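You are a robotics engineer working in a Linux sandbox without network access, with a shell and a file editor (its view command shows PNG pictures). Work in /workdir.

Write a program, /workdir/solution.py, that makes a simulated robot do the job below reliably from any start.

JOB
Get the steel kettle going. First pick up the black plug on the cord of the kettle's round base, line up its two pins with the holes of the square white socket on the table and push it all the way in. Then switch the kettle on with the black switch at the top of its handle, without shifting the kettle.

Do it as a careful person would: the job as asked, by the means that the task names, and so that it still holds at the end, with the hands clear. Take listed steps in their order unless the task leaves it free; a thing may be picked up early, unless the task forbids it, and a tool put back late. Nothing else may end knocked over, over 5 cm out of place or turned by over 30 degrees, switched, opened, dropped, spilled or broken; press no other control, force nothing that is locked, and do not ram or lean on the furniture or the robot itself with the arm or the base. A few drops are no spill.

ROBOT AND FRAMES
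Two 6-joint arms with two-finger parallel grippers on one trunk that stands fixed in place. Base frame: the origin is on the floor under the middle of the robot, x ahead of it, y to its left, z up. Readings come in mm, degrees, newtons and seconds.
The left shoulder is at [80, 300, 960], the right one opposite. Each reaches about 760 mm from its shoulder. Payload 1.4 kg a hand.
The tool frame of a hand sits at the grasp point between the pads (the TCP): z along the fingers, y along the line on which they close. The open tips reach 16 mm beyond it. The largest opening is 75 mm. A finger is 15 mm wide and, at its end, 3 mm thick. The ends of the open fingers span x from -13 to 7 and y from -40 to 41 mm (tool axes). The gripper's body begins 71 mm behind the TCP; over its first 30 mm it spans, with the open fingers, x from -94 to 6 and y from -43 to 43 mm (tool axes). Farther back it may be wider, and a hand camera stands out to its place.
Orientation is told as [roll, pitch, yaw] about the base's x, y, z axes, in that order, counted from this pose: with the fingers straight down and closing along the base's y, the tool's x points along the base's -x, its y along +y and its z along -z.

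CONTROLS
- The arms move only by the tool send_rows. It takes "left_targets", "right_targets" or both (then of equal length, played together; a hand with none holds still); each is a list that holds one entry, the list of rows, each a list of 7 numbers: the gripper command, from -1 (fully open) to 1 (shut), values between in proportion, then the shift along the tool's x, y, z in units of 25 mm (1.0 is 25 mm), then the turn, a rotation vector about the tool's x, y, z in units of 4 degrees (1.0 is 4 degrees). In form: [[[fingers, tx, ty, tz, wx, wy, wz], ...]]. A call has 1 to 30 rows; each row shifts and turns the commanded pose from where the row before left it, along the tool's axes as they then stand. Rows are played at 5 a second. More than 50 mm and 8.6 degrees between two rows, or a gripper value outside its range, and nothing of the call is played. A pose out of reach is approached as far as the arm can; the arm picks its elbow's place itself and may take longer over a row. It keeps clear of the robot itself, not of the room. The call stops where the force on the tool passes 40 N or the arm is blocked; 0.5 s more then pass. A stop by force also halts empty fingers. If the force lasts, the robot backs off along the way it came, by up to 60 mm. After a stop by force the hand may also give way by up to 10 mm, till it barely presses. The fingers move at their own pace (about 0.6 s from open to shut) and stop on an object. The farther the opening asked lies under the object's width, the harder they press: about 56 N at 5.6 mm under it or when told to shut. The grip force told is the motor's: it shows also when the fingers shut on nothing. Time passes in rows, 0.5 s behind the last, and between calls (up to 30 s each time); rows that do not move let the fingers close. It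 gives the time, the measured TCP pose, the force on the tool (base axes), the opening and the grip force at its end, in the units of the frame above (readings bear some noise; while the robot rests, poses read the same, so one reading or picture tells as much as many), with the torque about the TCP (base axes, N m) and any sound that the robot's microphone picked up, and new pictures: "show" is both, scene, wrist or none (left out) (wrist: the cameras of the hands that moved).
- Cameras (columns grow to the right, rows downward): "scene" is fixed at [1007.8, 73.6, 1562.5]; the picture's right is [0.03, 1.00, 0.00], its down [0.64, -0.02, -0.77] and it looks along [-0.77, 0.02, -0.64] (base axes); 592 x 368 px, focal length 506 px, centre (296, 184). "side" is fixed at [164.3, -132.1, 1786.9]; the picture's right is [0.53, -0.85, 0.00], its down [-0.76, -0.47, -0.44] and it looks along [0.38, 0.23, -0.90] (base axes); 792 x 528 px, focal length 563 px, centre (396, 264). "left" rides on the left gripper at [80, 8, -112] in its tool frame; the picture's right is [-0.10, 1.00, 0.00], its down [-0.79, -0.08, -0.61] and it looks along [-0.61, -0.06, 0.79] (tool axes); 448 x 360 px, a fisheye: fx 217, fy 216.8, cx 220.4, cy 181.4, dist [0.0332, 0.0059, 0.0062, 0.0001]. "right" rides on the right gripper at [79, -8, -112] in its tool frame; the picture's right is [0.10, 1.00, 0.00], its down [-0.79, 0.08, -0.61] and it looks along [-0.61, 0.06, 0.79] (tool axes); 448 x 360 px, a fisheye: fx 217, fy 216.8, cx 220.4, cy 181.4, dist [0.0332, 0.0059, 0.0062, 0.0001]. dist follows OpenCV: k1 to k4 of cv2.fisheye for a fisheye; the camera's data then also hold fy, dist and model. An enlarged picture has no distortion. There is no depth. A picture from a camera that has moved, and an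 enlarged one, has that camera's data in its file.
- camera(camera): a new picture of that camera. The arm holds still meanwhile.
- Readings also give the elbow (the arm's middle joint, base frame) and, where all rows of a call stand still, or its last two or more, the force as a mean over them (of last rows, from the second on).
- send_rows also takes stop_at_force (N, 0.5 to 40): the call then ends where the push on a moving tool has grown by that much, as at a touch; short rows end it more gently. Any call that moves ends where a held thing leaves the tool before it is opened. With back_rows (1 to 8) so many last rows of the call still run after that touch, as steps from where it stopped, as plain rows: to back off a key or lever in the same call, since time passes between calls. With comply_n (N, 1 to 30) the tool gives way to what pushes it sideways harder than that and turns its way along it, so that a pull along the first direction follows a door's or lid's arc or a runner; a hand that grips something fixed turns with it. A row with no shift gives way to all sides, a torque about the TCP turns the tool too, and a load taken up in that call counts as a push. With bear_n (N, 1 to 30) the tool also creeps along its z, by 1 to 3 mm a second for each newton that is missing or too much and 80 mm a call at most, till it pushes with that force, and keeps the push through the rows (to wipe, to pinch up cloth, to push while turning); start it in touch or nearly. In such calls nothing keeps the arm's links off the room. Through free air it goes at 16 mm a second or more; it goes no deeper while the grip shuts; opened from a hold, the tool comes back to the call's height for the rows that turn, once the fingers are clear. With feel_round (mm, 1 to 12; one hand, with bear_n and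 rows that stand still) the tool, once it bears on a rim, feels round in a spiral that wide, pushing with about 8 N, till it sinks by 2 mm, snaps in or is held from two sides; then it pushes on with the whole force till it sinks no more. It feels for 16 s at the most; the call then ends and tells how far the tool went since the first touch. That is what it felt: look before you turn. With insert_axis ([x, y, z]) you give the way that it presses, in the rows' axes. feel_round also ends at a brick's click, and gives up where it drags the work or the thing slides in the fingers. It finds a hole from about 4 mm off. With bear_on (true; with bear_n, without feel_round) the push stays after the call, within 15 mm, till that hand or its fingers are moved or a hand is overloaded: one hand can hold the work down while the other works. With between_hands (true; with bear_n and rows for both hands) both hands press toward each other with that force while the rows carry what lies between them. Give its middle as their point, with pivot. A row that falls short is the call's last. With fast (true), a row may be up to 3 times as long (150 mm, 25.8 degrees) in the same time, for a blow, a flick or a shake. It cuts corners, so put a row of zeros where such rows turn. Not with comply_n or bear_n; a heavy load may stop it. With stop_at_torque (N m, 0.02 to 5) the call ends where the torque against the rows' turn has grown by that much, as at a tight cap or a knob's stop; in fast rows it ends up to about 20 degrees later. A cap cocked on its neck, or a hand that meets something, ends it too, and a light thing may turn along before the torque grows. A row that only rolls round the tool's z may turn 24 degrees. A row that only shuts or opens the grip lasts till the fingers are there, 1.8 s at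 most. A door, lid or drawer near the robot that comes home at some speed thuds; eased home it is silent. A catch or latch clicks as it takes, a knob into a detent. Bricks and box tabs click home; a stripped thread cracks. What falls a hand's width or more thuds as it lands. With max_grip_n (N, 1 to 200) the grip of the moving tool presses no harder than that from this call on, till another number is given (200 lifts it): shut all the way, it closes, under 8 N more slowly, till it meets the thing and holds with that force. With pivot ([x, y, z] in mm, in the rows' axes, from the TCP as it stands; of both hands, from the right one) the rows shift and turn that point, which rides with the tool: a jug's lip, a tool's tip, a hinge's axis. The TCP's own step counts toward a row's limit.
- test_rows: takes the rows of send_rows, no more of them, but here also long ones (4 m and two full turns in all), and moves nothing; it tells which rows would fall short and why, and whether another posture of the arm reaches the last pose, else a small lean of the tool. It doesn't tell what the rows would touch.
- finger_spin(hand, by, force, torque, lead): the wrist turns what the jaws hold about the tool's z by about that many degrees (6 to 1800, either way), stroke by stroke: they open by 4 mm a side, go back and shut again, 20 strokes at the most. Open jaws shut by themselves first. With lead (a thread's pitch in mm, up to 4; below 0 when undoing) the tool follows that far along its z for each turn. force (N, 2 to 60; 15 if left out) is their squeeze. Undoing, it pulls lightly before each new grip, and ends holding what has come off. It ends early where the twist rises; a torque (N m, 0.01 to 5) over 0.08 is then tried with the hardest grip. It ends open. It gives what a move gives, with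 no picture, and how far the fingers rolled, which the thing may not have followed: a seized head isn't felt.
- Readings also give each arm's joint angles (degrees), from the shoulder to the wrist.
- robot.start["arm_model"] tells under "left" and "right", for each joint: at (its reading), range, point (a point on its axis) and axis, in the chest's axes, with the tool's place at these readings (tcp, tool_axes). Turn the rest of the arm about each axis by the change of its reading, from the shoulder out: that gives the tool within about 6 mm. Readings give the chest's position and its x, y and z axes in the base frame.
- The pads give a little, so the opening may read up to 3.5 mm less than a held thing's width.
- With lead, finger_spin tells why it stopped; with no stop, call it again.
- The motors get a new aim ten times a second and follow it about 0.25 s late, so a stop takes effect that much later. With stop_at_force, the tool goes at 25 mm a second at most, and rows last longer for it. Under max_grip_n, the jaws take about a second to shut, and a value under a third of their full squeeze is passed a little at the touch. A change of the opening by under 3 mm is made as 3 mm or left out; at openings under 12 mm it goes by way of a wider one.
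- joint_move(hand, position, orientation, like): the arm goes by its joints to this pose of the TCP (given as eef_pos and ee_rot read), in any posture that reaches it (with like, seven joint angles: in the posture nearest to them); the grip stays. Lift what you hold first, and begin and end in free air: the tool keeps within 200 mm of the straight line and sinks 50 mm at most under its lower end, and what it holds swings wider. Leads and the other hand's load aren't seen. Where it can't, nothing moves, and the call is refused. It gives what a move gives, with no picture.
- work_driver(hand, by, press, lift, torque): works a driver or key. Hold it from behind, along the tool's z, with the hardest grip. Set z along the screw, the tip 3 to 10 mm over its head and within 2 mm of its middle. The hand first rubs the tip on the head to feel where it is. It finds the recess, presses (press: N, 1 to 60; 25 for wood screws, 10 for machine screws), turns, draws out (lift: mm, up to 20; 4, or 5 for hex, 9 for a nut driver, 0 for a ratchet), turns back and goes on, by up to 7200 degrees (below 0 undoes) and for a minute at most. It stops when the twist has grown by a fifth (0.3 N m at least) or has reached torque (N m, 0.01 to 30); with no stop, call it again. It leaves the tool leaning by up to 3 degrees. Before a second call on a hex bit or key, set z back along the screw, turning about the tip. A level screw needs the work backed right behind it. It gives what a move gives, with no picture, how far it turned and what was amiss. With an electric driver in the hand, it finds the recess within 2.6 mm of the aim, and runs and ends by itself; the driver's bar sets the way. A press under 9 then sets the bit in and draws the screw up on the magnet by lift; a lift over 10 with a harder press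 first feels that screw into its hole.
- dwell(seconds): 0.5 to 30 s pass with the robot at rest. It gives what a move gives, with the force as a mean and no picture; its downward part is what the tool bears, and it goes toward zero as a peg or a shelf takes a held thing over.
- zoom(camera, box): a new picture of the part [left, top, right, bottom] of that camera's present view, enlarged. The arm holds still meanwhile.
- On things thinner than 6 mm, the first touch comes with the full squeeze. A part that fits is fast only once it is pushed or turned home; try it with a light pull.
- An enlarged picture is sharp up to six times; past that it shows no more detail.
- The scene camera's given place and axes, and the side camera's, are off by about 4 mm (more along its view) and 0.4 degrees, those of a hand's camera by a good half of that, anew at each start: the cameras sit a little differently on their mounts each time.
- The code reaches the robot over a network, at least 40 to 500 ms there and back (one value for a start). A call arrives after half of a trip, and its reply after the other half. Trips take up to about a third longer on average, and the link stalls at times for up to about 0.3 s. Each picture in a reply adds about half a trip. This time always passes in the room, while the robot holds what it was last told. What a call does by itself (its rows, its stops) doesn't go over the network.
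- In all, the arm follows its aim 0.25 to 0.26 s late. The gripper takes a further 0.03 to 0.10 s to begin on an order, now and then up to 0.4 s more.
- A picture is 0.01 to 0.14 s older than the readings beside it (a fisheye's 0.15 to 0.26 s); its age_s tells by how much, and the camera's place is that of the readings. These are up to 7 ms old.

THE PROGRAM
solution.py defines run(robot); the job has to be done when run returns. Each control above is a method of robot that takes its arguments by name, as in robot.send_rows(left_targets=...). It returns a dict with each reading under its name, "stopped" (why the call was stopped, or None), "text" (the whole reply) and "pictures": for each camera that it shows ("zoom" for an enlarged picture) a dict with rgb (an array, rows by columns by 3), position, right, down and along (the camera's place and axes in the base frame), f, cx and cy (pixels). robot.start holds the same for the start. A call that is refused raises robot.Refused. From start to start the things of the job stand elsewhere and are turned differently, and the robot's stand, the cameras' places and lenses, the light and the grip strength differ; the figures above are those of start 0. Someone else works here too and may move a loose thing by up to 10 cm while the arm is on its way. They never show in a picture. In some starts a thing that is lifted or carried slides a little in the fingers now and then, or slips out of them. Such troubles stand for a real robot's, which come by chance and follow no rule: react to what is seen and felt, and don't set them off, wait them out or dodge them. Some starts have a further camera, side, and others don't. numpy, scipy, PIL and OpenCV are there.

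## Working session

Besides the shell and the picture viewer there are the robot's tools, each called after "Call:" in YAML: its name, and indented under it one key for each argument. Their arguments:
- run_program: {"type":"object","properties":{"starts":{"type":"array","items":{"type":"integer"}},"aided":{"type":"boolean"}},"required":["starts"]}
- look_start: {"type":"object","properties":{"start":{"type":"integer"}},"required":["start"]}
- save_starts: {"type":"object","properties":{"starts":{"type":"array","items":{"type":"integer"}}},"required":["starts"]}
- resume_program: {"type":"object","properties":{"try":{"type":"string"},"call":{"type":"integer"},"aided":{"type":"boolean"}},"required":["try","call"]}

Start 0 reads:
time_s: 0.0
left_eef_pos: [306.9, 300.2, 884.5]
left_ee_rot: [0.5, -0.3, -0.5]
left_force: [0.2, -0.1, 0.8]
left_torque: [-0.02, 0.02, 0.01]
left_opening: 75.0
left_finger_force: 0.0
left_joint angles: [0.3, 7.9, 0.0, 118.3, 53.4, 90.5, -0.2]
left_elbow: [115.9, 300.0, 1220.9]
right_eef_pos: [397.4, -299.5, 884.3]
right_ee_rot: [-0.4, -0.1, 0.6]
right_force: [-0.6, 0.4, 0.4]
right_torque: [-0.03, -0.01, -0.02]
right_opening: 75.0
right_finger_force: 0.0
right_joint angles: [0.3, 26.8, 0.0, 93.4, 59.8, 90.4, -0.3]
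right_elbow: [199.1, -299.0, 1195.9]
chest position: [-0.1, -0.0, 960.0]
chest axes: [[1.0, 0.0, 0.0], [0.0, 1.0, 0.0], [0.0, 0.0, 1.0]]
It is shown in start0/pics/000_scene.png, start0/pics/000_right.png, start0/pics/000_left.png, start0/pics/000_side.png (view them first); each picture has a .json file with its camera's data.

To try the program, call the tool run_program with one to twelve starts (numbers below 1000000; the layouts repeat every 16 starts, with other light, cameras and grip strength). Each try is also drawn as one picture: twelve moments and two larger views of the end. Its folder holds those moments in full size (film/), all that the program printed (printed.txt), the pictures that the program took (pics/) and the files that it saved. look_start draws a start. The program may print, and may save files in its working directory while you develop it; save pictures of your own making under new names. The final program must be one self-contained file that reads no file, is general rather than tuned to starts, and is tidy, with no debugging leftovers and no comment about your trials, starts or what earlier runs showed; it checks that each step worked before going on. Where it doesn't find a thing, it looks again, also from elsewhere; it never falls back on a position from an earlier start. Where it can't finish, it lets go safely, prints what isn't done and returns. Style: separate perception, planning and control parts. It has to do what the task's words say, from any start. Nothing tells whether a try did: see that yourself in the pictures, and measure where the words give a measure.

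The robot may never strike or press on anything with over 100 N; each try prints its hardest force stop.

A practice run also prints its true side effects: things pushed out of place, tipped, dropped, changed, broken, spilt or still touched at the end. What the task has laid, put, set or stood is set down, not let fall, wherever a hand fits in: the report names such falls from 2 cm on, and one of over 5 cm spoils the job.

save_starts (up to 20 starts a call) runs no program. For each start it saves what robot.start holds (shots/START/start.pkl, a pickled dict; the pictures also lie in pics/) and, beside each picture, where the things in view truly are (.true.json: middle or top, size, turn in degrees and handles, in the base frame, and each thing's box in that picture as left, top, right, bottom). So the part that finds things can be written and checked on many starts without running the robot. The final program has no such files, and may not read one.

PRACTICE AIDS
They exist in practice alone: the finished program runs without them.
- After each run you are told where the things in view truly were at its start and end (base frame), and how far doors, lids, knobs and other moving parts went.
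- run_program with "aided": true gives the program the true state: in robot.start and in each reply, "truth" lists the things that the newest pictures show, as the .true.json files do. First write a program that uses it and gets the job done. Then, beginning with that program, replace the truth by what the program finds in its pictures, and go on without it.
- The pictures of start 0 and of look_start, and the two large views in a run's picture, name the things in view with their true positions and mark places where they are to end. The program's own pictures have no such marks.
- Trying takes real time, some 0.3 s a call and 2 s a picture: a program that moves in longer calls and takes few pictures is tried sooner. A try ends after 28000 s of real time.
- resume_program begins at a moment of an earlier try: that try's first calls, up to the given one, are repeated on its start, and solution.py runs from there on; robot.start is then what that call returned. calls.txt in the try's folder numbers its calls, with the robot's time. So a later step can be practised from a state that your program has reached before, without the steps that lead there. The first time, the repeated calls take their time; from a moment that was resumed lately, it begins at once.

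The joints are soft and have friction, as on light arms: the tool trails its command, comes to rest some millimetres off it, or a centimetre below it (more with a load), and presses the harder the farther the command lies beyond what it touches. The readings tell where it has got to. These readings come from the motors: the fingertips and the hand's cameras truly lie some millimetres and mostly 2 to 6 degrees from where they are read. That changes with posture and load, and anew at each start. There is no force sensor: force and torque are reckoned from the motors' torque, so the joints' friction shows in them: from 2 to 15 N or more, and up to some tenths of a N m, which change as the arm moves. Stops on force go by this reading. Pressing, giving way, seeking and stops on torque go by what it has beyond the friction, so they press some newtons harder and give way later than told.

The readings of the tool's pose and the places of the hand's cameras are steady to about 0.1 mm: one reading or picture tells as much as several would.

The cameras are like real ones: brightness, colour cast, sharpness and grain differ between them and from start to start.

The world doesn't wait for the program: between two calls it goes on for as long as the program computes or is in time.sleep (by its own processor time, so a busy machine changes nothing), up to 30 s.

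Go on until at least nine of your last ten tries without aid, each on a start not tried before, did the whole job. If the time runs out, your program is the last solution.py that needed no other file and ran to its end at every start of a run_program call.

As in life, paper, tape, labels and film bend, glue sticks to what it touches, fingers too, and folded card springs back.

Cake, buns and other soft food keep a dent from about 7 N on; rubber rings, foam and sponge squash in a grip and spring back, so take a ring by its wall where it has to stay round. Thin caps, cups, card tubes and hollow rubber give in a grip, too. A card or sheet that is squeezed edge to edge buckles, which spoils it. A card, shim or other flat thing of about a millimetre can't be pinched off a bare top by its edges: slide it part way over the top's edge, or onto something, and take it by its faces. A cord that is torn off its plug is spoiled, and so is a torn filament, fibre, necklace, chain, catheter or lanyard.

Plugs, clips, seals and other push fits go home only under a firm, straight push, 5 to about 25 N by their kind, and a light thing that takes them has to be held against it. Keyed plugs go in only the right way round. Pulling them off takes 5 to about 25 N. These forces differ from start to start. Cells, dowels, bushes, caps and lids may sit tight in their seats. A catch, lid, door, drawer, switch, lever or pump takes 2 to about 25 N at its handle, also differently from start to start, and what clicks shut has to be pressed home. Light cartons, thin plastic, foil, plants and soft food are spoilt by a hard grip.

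```bash
cd /workdir; ls -laR . | head -50; for f in start0/pics/*.json; do echo $f; cat $f; echo; done; nproc; free -g; python3 -c "import cv2, scipy, numpy; print(cv2.__version__, scipy.__version__, numpy.__version__)"; pip list 2>/dev/null
```

```text
.:
total 16
drwxr-xr-x  4 agent agent 4096 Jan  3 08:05 .
drwxr-xr-x 22 root  root  4096 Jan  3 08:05 ..
drwxr-xr-x  2 agent agent 4096 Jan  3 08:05 pics
drwxr-xr-x  3 agent agent 4096 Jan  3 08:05 start0

./pics:
total 8
drwxr-xr-x 2 agent agent 4096 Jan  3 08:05 .
drwxr-xr-x 4 agent agent 4096 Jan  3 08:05 ..

./start0:
total 12
drwxr-xr-x 3 agent agent 4096 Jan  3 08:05 .
drwxr-xr-x 4 agent agent 4096 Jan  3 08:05 ..
drwxr-xr-x 2 agent agent 4096 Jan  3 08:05 pics

./start0/pics:
total 1480
drwxr-xr-x 2 agent agent   4096 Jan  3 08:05 .
drwxr-xr-x 3 agent agent   4096 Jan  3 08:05 ..
-rw-r--r-- 1 agent agent    269 Jan  1  1970 000_left.json
-rw-r--r-- 1 agent agent 210649 Jan  1  1970 000_left.png
-rw-r--r-- 1 agent agent    268 Jan  1  1970 000_right.json
-rw-r--r-- 1 agent agent 240595 Jan  1  1970 000_right.png
-rw-r--r-- 1 agent agent    193 Jan  1  1970 000_scene.json
-rw-r--r-- 1 agent agent 370702 Jan  1  1970 000_scene.png
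-rw-r--r-- 1 agent agent    194 Jan  1  1970 000_side.json
-rw-r--r-- 1 agent agent 659565 Jan  1  1970 000_side.png
start0/pics/000_left.json
{"position": [226.6, 307.3, 996.5], "right": [0.1074, 0.9942, 0.0086], "down": [0.7835, -0.09, 0.6148], "along": [0.6121, -0.0592, -0.7886], "f": 217.0, "cx": 220.4, "cy": 181.4, "fy": 216.8, "dist": [0.0332, 0.0059, 0.0062, 0.0001], "model": "fisheye", "age_s": 0.248}
start0/pics/000_right.json
{"position": [316.9, -307.4, 996.9], "right": [-0.1065, 0.9943, -0.0066], "down": [0.786, 0.0882, 0.6119], "along": [0.609, 0.06, -0.7909], "f": 217.0, "cx": 220.4, "cy": 181.4, "fy": 216.8, "dist": [0.0332, 0.0059, 0.0062, 0.0001], "model": "fisheye", "age_s": 0.236}
start0/pics/000_scene.json
{"position": [1007.8, 73.6, 1562.5], "right": [0.0279, 0.9996, 0.0], "down": [0.6354, -0.0178, -0.772], "along": [-0.7717, 0.0216, -0.6356], "f": 505.5, "cx": 296.0, "cy": 184.0, "age_s": 0.06}
start0/pics/000_side.json
{"position": [164.3, -132.1, 1786.9], "right": [0.5257, -0.8507, 0.0], "down": [-0.7631, -0.4715, -0.442], "along": [0.376, 0.2324, -0.897], "f": 562.6, "cx": 396.0, "cy": 264.0, "age_s": 0.103}
2
               total        used        free      shared  buff/cache   available
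Mem:               3           0           3           0           0           3
Swap:              0           0           0
4.12.0 1.16.1 2.3.5
```

View /workdir/start0/pics/000_scene.png

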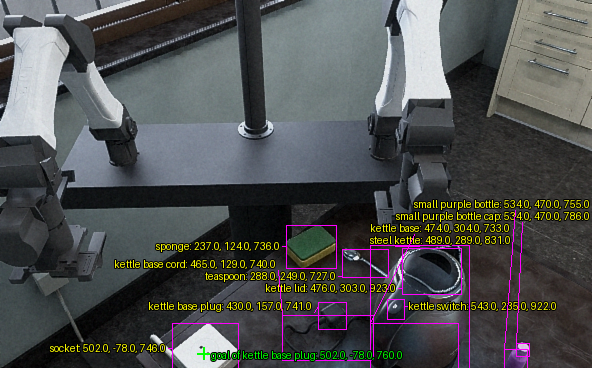

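View /workdir/start0/pics/000_side.png

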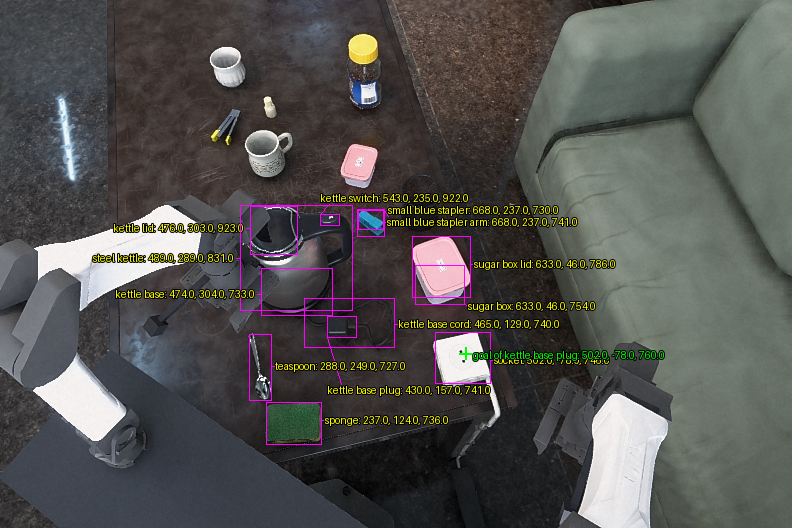

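View /workdir/start0/pics/000_left.png

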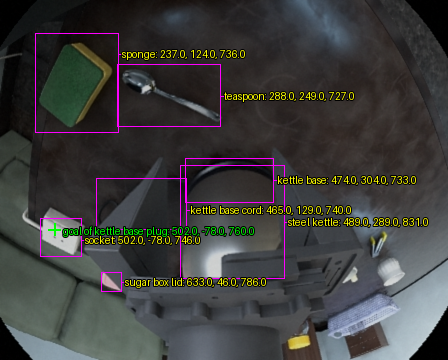

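View /workdir/start0/pics/000_right.png

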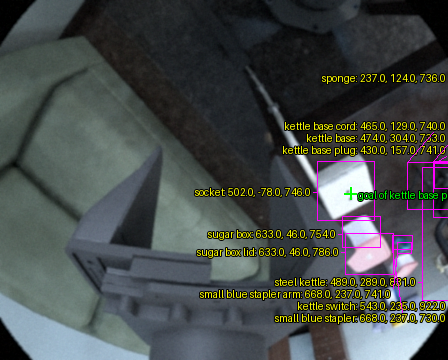

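Call:
save_starts:
  starts: [0,1,2,3,4,5,6,7,8,9,10,11,12,13,14,15]

```text
shots/0: start.pkl, pics/000_scene.true.json, pics/000_right.true.json, pics/000_left.true.json, pics/000_side.true.json
shots/1: start.pkl, pics/000_scene.true.json, pics/000_right.true.json, pics/000_left.true.json, pics/000_side.true.json
shots/2: start.pkl, pics/000_scene.true.json, pics/000_right.true.json, pics/000_left.true.json, pics/000_side.true.json
shots/3: start.pkl, pics/000_scene.true.json, pics/000_right.true.json, pics/000_left.true.json, pics/000_side.true.json
shots/4: start.pkl, pics/000_scene.true.json, pics/000_right.true.json, pics/000_left.true.json, pics/000_side.true.json
shots/5: start.pkl, pics/000_scene.true.json, pics/000_right.true.json, pics/000_left.true.json, pics/000_side.true.json
shots/6: start.pkl, pics/000_scene.true.json, pics/000_right.true.json, pics/000_left.true.json, pics/000_side.true.json
shots/7: start.pkl, pics/000_scene.true.json, pics/000_right.true.json, pics/000_left.true.json, pics/000_side.true.json
shots/8: start.pkl, pics/000_scene.true.json, pics/000_right.true.json, pics/000_left.true.json, pics/000_side.true.json
shots/9: start.pkl, pics/000_scene.true.json, pics/000_right.true.json, pics/000_left.true.json, pics/000_side.true.json
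shots/10: start.pkl, pics/000_scene.true.json, pics/000_right.true.json, pics/000_left.true.json, pics/000_side.true.json
shots/11: start.pkl, pics/000_scene.true.json, pics/000_right.true.json, pics/000_left.true.json, pics/000_side.true.json
shots/12: start.pkl, pics/000_scene.true.json, pics/000_right.true.json, pics/000_left.true.json, pics/000_side.true.json
shots/13: start.pkl, pics/000_scene.true.json, pics/000_right.true.json, pics/000_left.true.json, pics/000_side.true.json
shots/14: start.pkl, pics/000_scene.true.json, pics/000_right.true.json, pics/000_left.true.json, pics/000_side.true.json
shots/15: start.pkl, pics/000_scene.true.json, pics/000_right.true.json, pics/000_left.true.json, pics/000_side.true.json
```

```bash
cd /workdir; ls shots/0 shots/0/pics; cat shots/0/pics/000_side.true.json; python3 -c "
import pickle, numpy as np
s=pickle.load(open('shots/0/start.pkl','rb'))
for k,v in s.items():
    if k=='pictures':
        for c,p in v.items(): print(c,{a:(b if a!='rgb' else b.shape) for a,b in p.items()})
    else: print(k,v)
"; python3 --version; python3 -c "import torch" ; python3 -c "import sklearn"; python3 -c "import matplotlib"; which gcc g++ cc; python3 -c "help('modules')" 2>/dev/null | head -120
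```

```text
shots/0:
pics
start.pkl

shots/0/pics:
000_left.json
000_left.png
000_left.true.json
000_right.json
000_right.png
000_right.true.json
000_scene.json
000_scene.png
000_scene.true.json
000_side.json
000_side.png
000_side.true.json
{"time_s": 0.0, "things": [{"name": "kettle base plug", "centre": [430.0, 157.0, 741.0], "size": [36.0, 40.0, 43.0], "yaw": 32.0, "tilt": 1, "foot_top_z": [720.0, 763.0], "box": [327, 316, 356, 337]}, {"name": "socket", "centre": [502.0, -78.0, 746.0], "size": [84.0, 84.0, 22.0], "yaw": -135.0, "tilt": 0, "foot_top_z": [735.0, 757.0], "box": [435, 332, 490, 383]}, {"name": "kettle switch", "centre": [543.0, 235.0, 922.0], "handles": [[549.0, 228.0, 930.0]], "moves": "turns", "axis": [0.71, 0.71, 0.0], "pivot": [526.0, 252.0, 926.0], "now": -0.0, "shut_open": [0.0, 12.0], "box": [320, 214, 339, 225]}, {"name": "kettle lid", "centre": [476.0, 303.0, 923.0], "handles": [[467.0, 310.0, 929.0]], "moves": "turns", "axis": [0.71, 0.71, 0.0], "pivot": [499.0, 279.0, 928.0], "now": -0.0, "shut_open": [0.0, 85.0], "box": [250, 206, 297, 254]}, {"name": "teaspoon", "centre": [288.0, 249.0, 727.0], "size": [140.0, 29.0, 14.0], "yaw": -129.0, "tilt": 0, "foot_top_z": [720.0, 734.0], "handles": [[301.0, 264.0, 727.0]], "box": [249, 334, 271, 400]}, {"name": "steel kettle", "centre": [489.0, 289.0, 831.0], "size": [224.0, 154.0, 190.0], "yaw": -45.0, "tilt": 0, "foot_top_z": [736.0, 926.0], "handles": [[561.0, 217.0, 846.0]], "box": [240, 205, 352, 310]}, {"name": "kettle base", "centre": [474.0, 304.0, 733.0], "size": [161.0, 161.0, 27.0], "yaw": -135.0, "tilt": 0, "foot_top_z": [720.0, 747.0], "box": [261, 268, 332, 315]}, {"name": "sponge", "centre": [237.0, 124.0, 736.0], "corners": [[287.0, 104.0, 723.0], [236.0, 178.0, 723.0], [187.0, 143.0,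 737.0], [238.0, 70.0, 749.0]], "top_z": 752.0, "box": [266, 402, 321, 444]}, {"name": "kettle base cord", "centre": [465.0, 129.0, 740.0], "corners": [[510.0, 90.0, 756.0], [421.0, 235.0, 728.0], [421.0, 235.0, 728.0], [449.0, 67.0, 746.0]], "top_z": 760.0, "box": [304, 298, 394, 347]}, {"name": "small purple bottle cap", "centre": [534.0, 470.0, 786.0], "size": [17.0, 17.0, 14.0], "yaw": -135.0, "tilt": 0, "foot_top_z": [779.0, 793.0]}, {"name": "small purple bottle", "centre": [534.0, 470.0, 755.0], "size": [27.0, 27.0, 70.0], "yaw": -135.0, "tilt": 0, "foot_top_z": [720.0, 790.0]}, {"name": "small blue stapler arm", "centre": [668.0, 237.0, 741.0], "handles": [[665.0, 221.0, 753.0]], "moves": "turns", "axis": [0.98, -0.17, 0.0], "pivot": [673.0, 261.0, 735.0], "now": -0.0, "shut_open": [0.0, 13.0], "box": [358, 210, 383, 229]}, {"name": "small blue stapler", "centre": [668.0, 237.0, 730.0], "size": [62.0, 21.0, 21.0], "yaw": -100.0, "tilt": 0, "foot_top_z": [720.0, 741.0], "box": [357, 209, 384, 236]}, {"name": "sugar box lid", "centre": [633.0, 46.0, 786.0], "size": [120.0, 92.0, 10.0], "yaw": -127.0, "tilt": 0, "foot_top_z": [781.0, 791.0], "box": [412, 236, 470, 297]}, {"name": "sugar box", "centre": [633.0, 46.0, 754.0], "size": [109.0, 84.0, 67.0], "yaw": -127.0, "tilt": 0, "foot_top_z": [720.0, 787.0], "box": [415, 265, 464, 304]}]}stopped None
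text time_s: 0.0
left_eef_pos: [306.9, 300.2, 884.5]
left_ee_rot: [0.5, -0.3, -0.5]
left_force: [0.2, -0.1, 0.8]
left_torque: [-0.02, 0.02, 0.01]
left_opening: 75.0
left_finger_force: 0.0
left_joint angles: [0.3, 7.9, 0.0, 118.3, 53.4, 90.5, -0.2]
left_elbow: [115.9, 300.0, 1220.9]
right_eef_pos: [397.4, -299.5, 884.3]
right_ee_rot: [-0.4, -0.1, 0.6]
right_force: [-0.6, 0.4, 0.4]
right_torque: [-0.03, -0.01, -0.02]
right_opening: 75.0
right_finger_force: 0.0
right_joint angles: [0.3, 26.8, 0.0, 93.4, 59.8, 90.4, -0.3]
right_elbow: [199.1, -299.0, 1195.9]
chest position: [-0.1, -0.0, 960.0]
chest axes: [[1.0, 0.0, 0.0], [0.0, 1.0, 0.0], [0.0, 0.0, 1.0]]
time_s 0.0
left_eef_pos [306.9, 300.2, 884.5]
left_ee_rot [0.5, -0.3, -0.5]
left_force [0.2, -0.1, 0.8]
left_torque [-0.02, 0.02, 0.01]
left_opening 75.0
left_finger_force 0.0
left_joint angles [0.3, 7.9, 0.0, 118.3, 53.4, 90.5, -0.2]
left_elbow [115.9, 300.0, 1220.9]
right_eef_pos [397.4, -299.5, 884.3]
right_ee_rot [-0.4, -0.1, 0.6]
right_force [-0.6, 0.4, 0.4]
right_torque [-0.03, -0.01, -0.02]
right_opening 75.0
right_finger_force 0.0
right_joint angles [0.3, 26.8, 0.0, 93.4, 59.8, 90.4, -0.3]
right_elbow [199.1, -299.0, 1195.9]
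chest position [-0.1, -0.0, 960.0]
chest axes [[1.0, 0.0, 0.0], [0.0, 1.0, 0.0], [0.0, 0.0, 1.0]]
scene {'position': array([1007.8,   73.6, 1562.5]), 'right': array([0.0279, 0.9996, 0.    ]), 'down': array([ 0.6354, -0.0178, -0.772 ]), 'along': array([-0.7717,  0.0216, -0.6356]), 'f': 505.5, 'cx': 296.0, 'cy': 184.0, 'age_s': 0.06, 'rgb': (368, 592, 3)}
right {'position': array([ 316.9, -307.4,  996.9]), 'right': array([-0.1065,  0.9943, -0.0066]), 'down': array([0.786 , 0.0882, 0.6119]), 'along': array([ 0.609 ,  0.06  , -0.7909]), 'f': 217.0, 'cx': 220.4, 'cy': 181.4, 'fy': 216.8, 'dist': array([0.0332, 0.0059, 0.0062, 0.0001]), 'model': 'fisheye', 'age_s': 0.236, 'rgb': (360, 448, 3)}
left {'position': array([226.6, 307.3, 996.5]), 'right': array([0.1074, 0.9942, 0.0086]), 'down': array([ 0.7835, -0.09  ,  0.6148]), 'along': array([ 0.6121, -0.0592, -0.7886]), 'f': 217.0, 'cx': 220.4, 'cy': 181.4, 'fy': 216.8, 'dist': array([0.0332, 0.0059, 0.0062, 0.0001]), 'model': 'fisheye', 'age_s': 0.248, 'rgb': (360, 448, 3)}
side {'position': array([ 164.3, -132.1, 1786.9]), 'right': array([ 0.5257, -0.8507,  0.    ]), 'down': array([-0.7631, -0.4715, -0.442 ]), 'along': array([ 0.376 ,  0.2324, -0.897 ]), 'f': 562.6, 'cx': 396.0, 'cy': 264.0, 'age_s': 0.103, 'rgb': (528, 792, 3)}
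arm_model {'left': {'at': [0.32, 7.92, 0.0, 118.32, 53.45, 90.45, -0.19], 'range': [[-148.0, 173.0], [-88.0, 118.0], [0.0, 0.0], [2.0, 175.0], [-88.0, 88.0], [2.0, 178.0], [-118.0, 118.0]], 'point': [[60.0, 300.0, -40.9], [80.0, 299.9, 0.0], [80.0, 299.9, 0.0], [116.4, 299.7, 261.5], [349.5, 298.4, 165.0], [389.4, 298.2, 91.2], [350.1, 298.7, 55.7]], 'axis': [[0.0, 0.0, -1.0], [0.0056, 1.0, 0.0], [0.0, 0.0, 0.0], [0.0056, 1.0, 0.0], [0.0056, 1.0, 0.0], [1.0, -0.0056, 0.0054], [-0.0055, -0.0079, 1.0]], 'slides': [False, False, False, False, False, False, False], 'tcp': [306.8, 300.1, -75.5], 'tool_axes': [[-0.9999, 0.0088, -0.0054], [0.0088, 0.9999, 0.0079], [0.0055, 0.0079, -1.0]]}, 'right': {'at': [0.31, 26.78, 0.0, 93.36, 59.75, 90.38, -0.25], 'range': [[-148.0, 173.0], [-88.0, 118.0], [0.0, 0.0], [2.0, 175.0], [-88.0, 88.0], [2.0, 178.0], [-118.0, 118.0]], 'point': [[60.0, -300.0, -40.9], [80.0, -299.9, 0.0], [80.0, -299.9, 0.0], [199.0, -299.2, 235.7], [440.9, -297.9, 164.5], [480.6, -297.7, 90.6], [441.1, -298.2, 55.2]], 'axis': [[0.0, 0.0, 1.0], [-0.0054, 1.0, 0.0], [0.0, 0.0, 0.0], [-0.0054, 1.0, 0.0], [-0.0054, 1.0, 0.0], [-1.0, -0.0054, -0.0018], [0.0018, -0.0066, -1.0]], 'slides': [False, False, False, False, False, False, False], 'tcp': [397.4, -299.5, -75.8], 'tool_axes': [[-1.0, -0.0099, -0.0018], [-0.0099, 0.9999, -0.0066], [0.0018, -0.0066, -1.0]]}}
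Python 3.13.15

Please wait a moment while I gather a list of all available modules...

OpenGL              _stat               fcntl               readline
PIL                 _statistics         filecmp             reprlib
__future__          _string             fileinput           resource
__hello__           _strptime           fnmatch             rlcompleter
__phello__          _struct             fractions           robot_link
_abc                _suggestions        fsspec              runpy
_aix_support        _symtable           ftplib              sched
_android_support    _sysconfig          functools           scipy
_apple_support      _sysconfigdata__linux_x86_64-linux-gnu gc                  secrets
_ast                _testbuffer         genericpath         select
_asyncio            _testcapi           getopt              selectors
_bisect             _testclinic         getpass             shelve
_blake2             _testclinic_limited gettext             shlex
_bz2                _testexternalinspection glfw                shutil
_codecs             _testimportmultiple glob                signal
_codecs_cn          _testinternalcapi   graphlib            site
_codecs_hk          _testlimitedcapi    grp                 smtplib
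_codecs_iso2022     _testmultiphase     gzip                socket
_codecs_jp          _testsinglephase    hashlib             socketserver
_codecs_kr          _thread             heapq               sqlite3
_codecs_tw          _threading_local    hmac                sre_compile
_collections        _tokenize           html                sre_constants
_collections_abc    _tracemalloc        http                sre_parse
_colorize           _typing             idlelib             ssl
_compat_pickle      _uuid               imaplib             stat
_compression        _warnings           importlib           statistics
_contextvars        _weakref            importlib_resources string
_csv                _weakrefset         inspect             stringprep
_ctypes             _xxtestfuzz         io                  struct
_ctypes_test        _zoneinfo           ipaddress           subprocess
_curses             abc                 itertools           symtable
_curses_panel       absl                json                sys
_datetime           antigravity         keyword             sysconfig
_dbm                argparse            linecache           syslog
_decimal            array               locale              tabnanny
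_elementtree        ast                 logging             tarfile
_functools          asyncio             lzma                tempfile
_gdbm               atexit              mailbox             termios
_hashlib            base64              marshal             test
_heapq              bdb                 math                textwrap
_imp                binascii            mimetypes           this
_interpchannels     bisect              mmap                threading
_interpqueues       builtins            modulefinder        time
_interpreters       bz2                 mujoco              timeit
_io                 cProfile            multiprocessing     tkinter
_ios_support        calendar            netrc               token
_json               cmath               ntpath              tokenize
_locale             cmd                 nturl2path          tomllib
_lsprof             code                numbers             trace
_lzma               codecs              numpy               traceback
_markupbase         codeop              opcode              tracemalloc
_md5                collections         operator            tty
_multibytecodec     colorsys            optparse            turtle
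_multiprocessing    compileall          os                  turtledemo
_opcode             concurrent          pathlib             types
_opcode_metadata    configparser        pdb                 typing
_operator           contextlib          pickle              typing_extensions
_osx_support        contextvars         pickletools         unicodedata
_pickle             copy                pkgutil             unittest
_posixshmem         copyreg             platform            urllib
_posixsubprocess    csv                 plistlib            uuid
_py_abc             ctypes              poplib              venv
_pydatetime         curses              posix               warnings
_pydecimal          cv2                 posixpath           wave
_pyio               dataclasses         pprint              weakref
_pylong             datetime            profile             webbrowser
_pyrepl             dbm                 pstats              wsgiref
_queue              decimal             pty                 xml
_random             difflib             pwd                 xmlrpc
_sha1               dis                 py_compile          xxlimited
_sha2               doctest             pyclbr              xxlimited_35
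_sha3               email               pydoc               xxsubtype
_signal             encodings           pydoc_data          zipapp
_sitebuiltins       ensurepip           pyexpat             zipfile
_socket             enum                queue               zipimport
_sqlite3            errno               quopri              zipp
_sre                etils               random              zlib
_ssl                faulthandler        re                  zoneinfo

Enter any module name to get more help.  Or, type "modules spam" to search
for modules whose name or summary contain the string "spam".
Traceback (most recent call last):
  File "<string>", line 1, in <module>
    import torch
ModuleNotFoundError: No module named 'torch'
Traceback (most recent call last):
  File "<string>", line 1, in <module>
    import sklearn
ModuleNotFoundError: No module named 'sklearn'
Traceback (most recent call last):
  File "<string>", line 1, in <module>
    import matplotlib
ModuleNotFoundError: No module named 'matplotlib'
which: no gcc in (/usr/local/sbin:/usr/local/bin:/usr/sbin:/usr/bin:/sbin:/bin)
which: no g++ in (/usr/local/sbin:/usr/local/bin:/usr/sbin:/usr/bin:/sbin:/bin)
which: no cc in (/usr/local/sbin:/usr/local/bin:/usr/sbin:/usr/bin:/sbin:/bin)
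```

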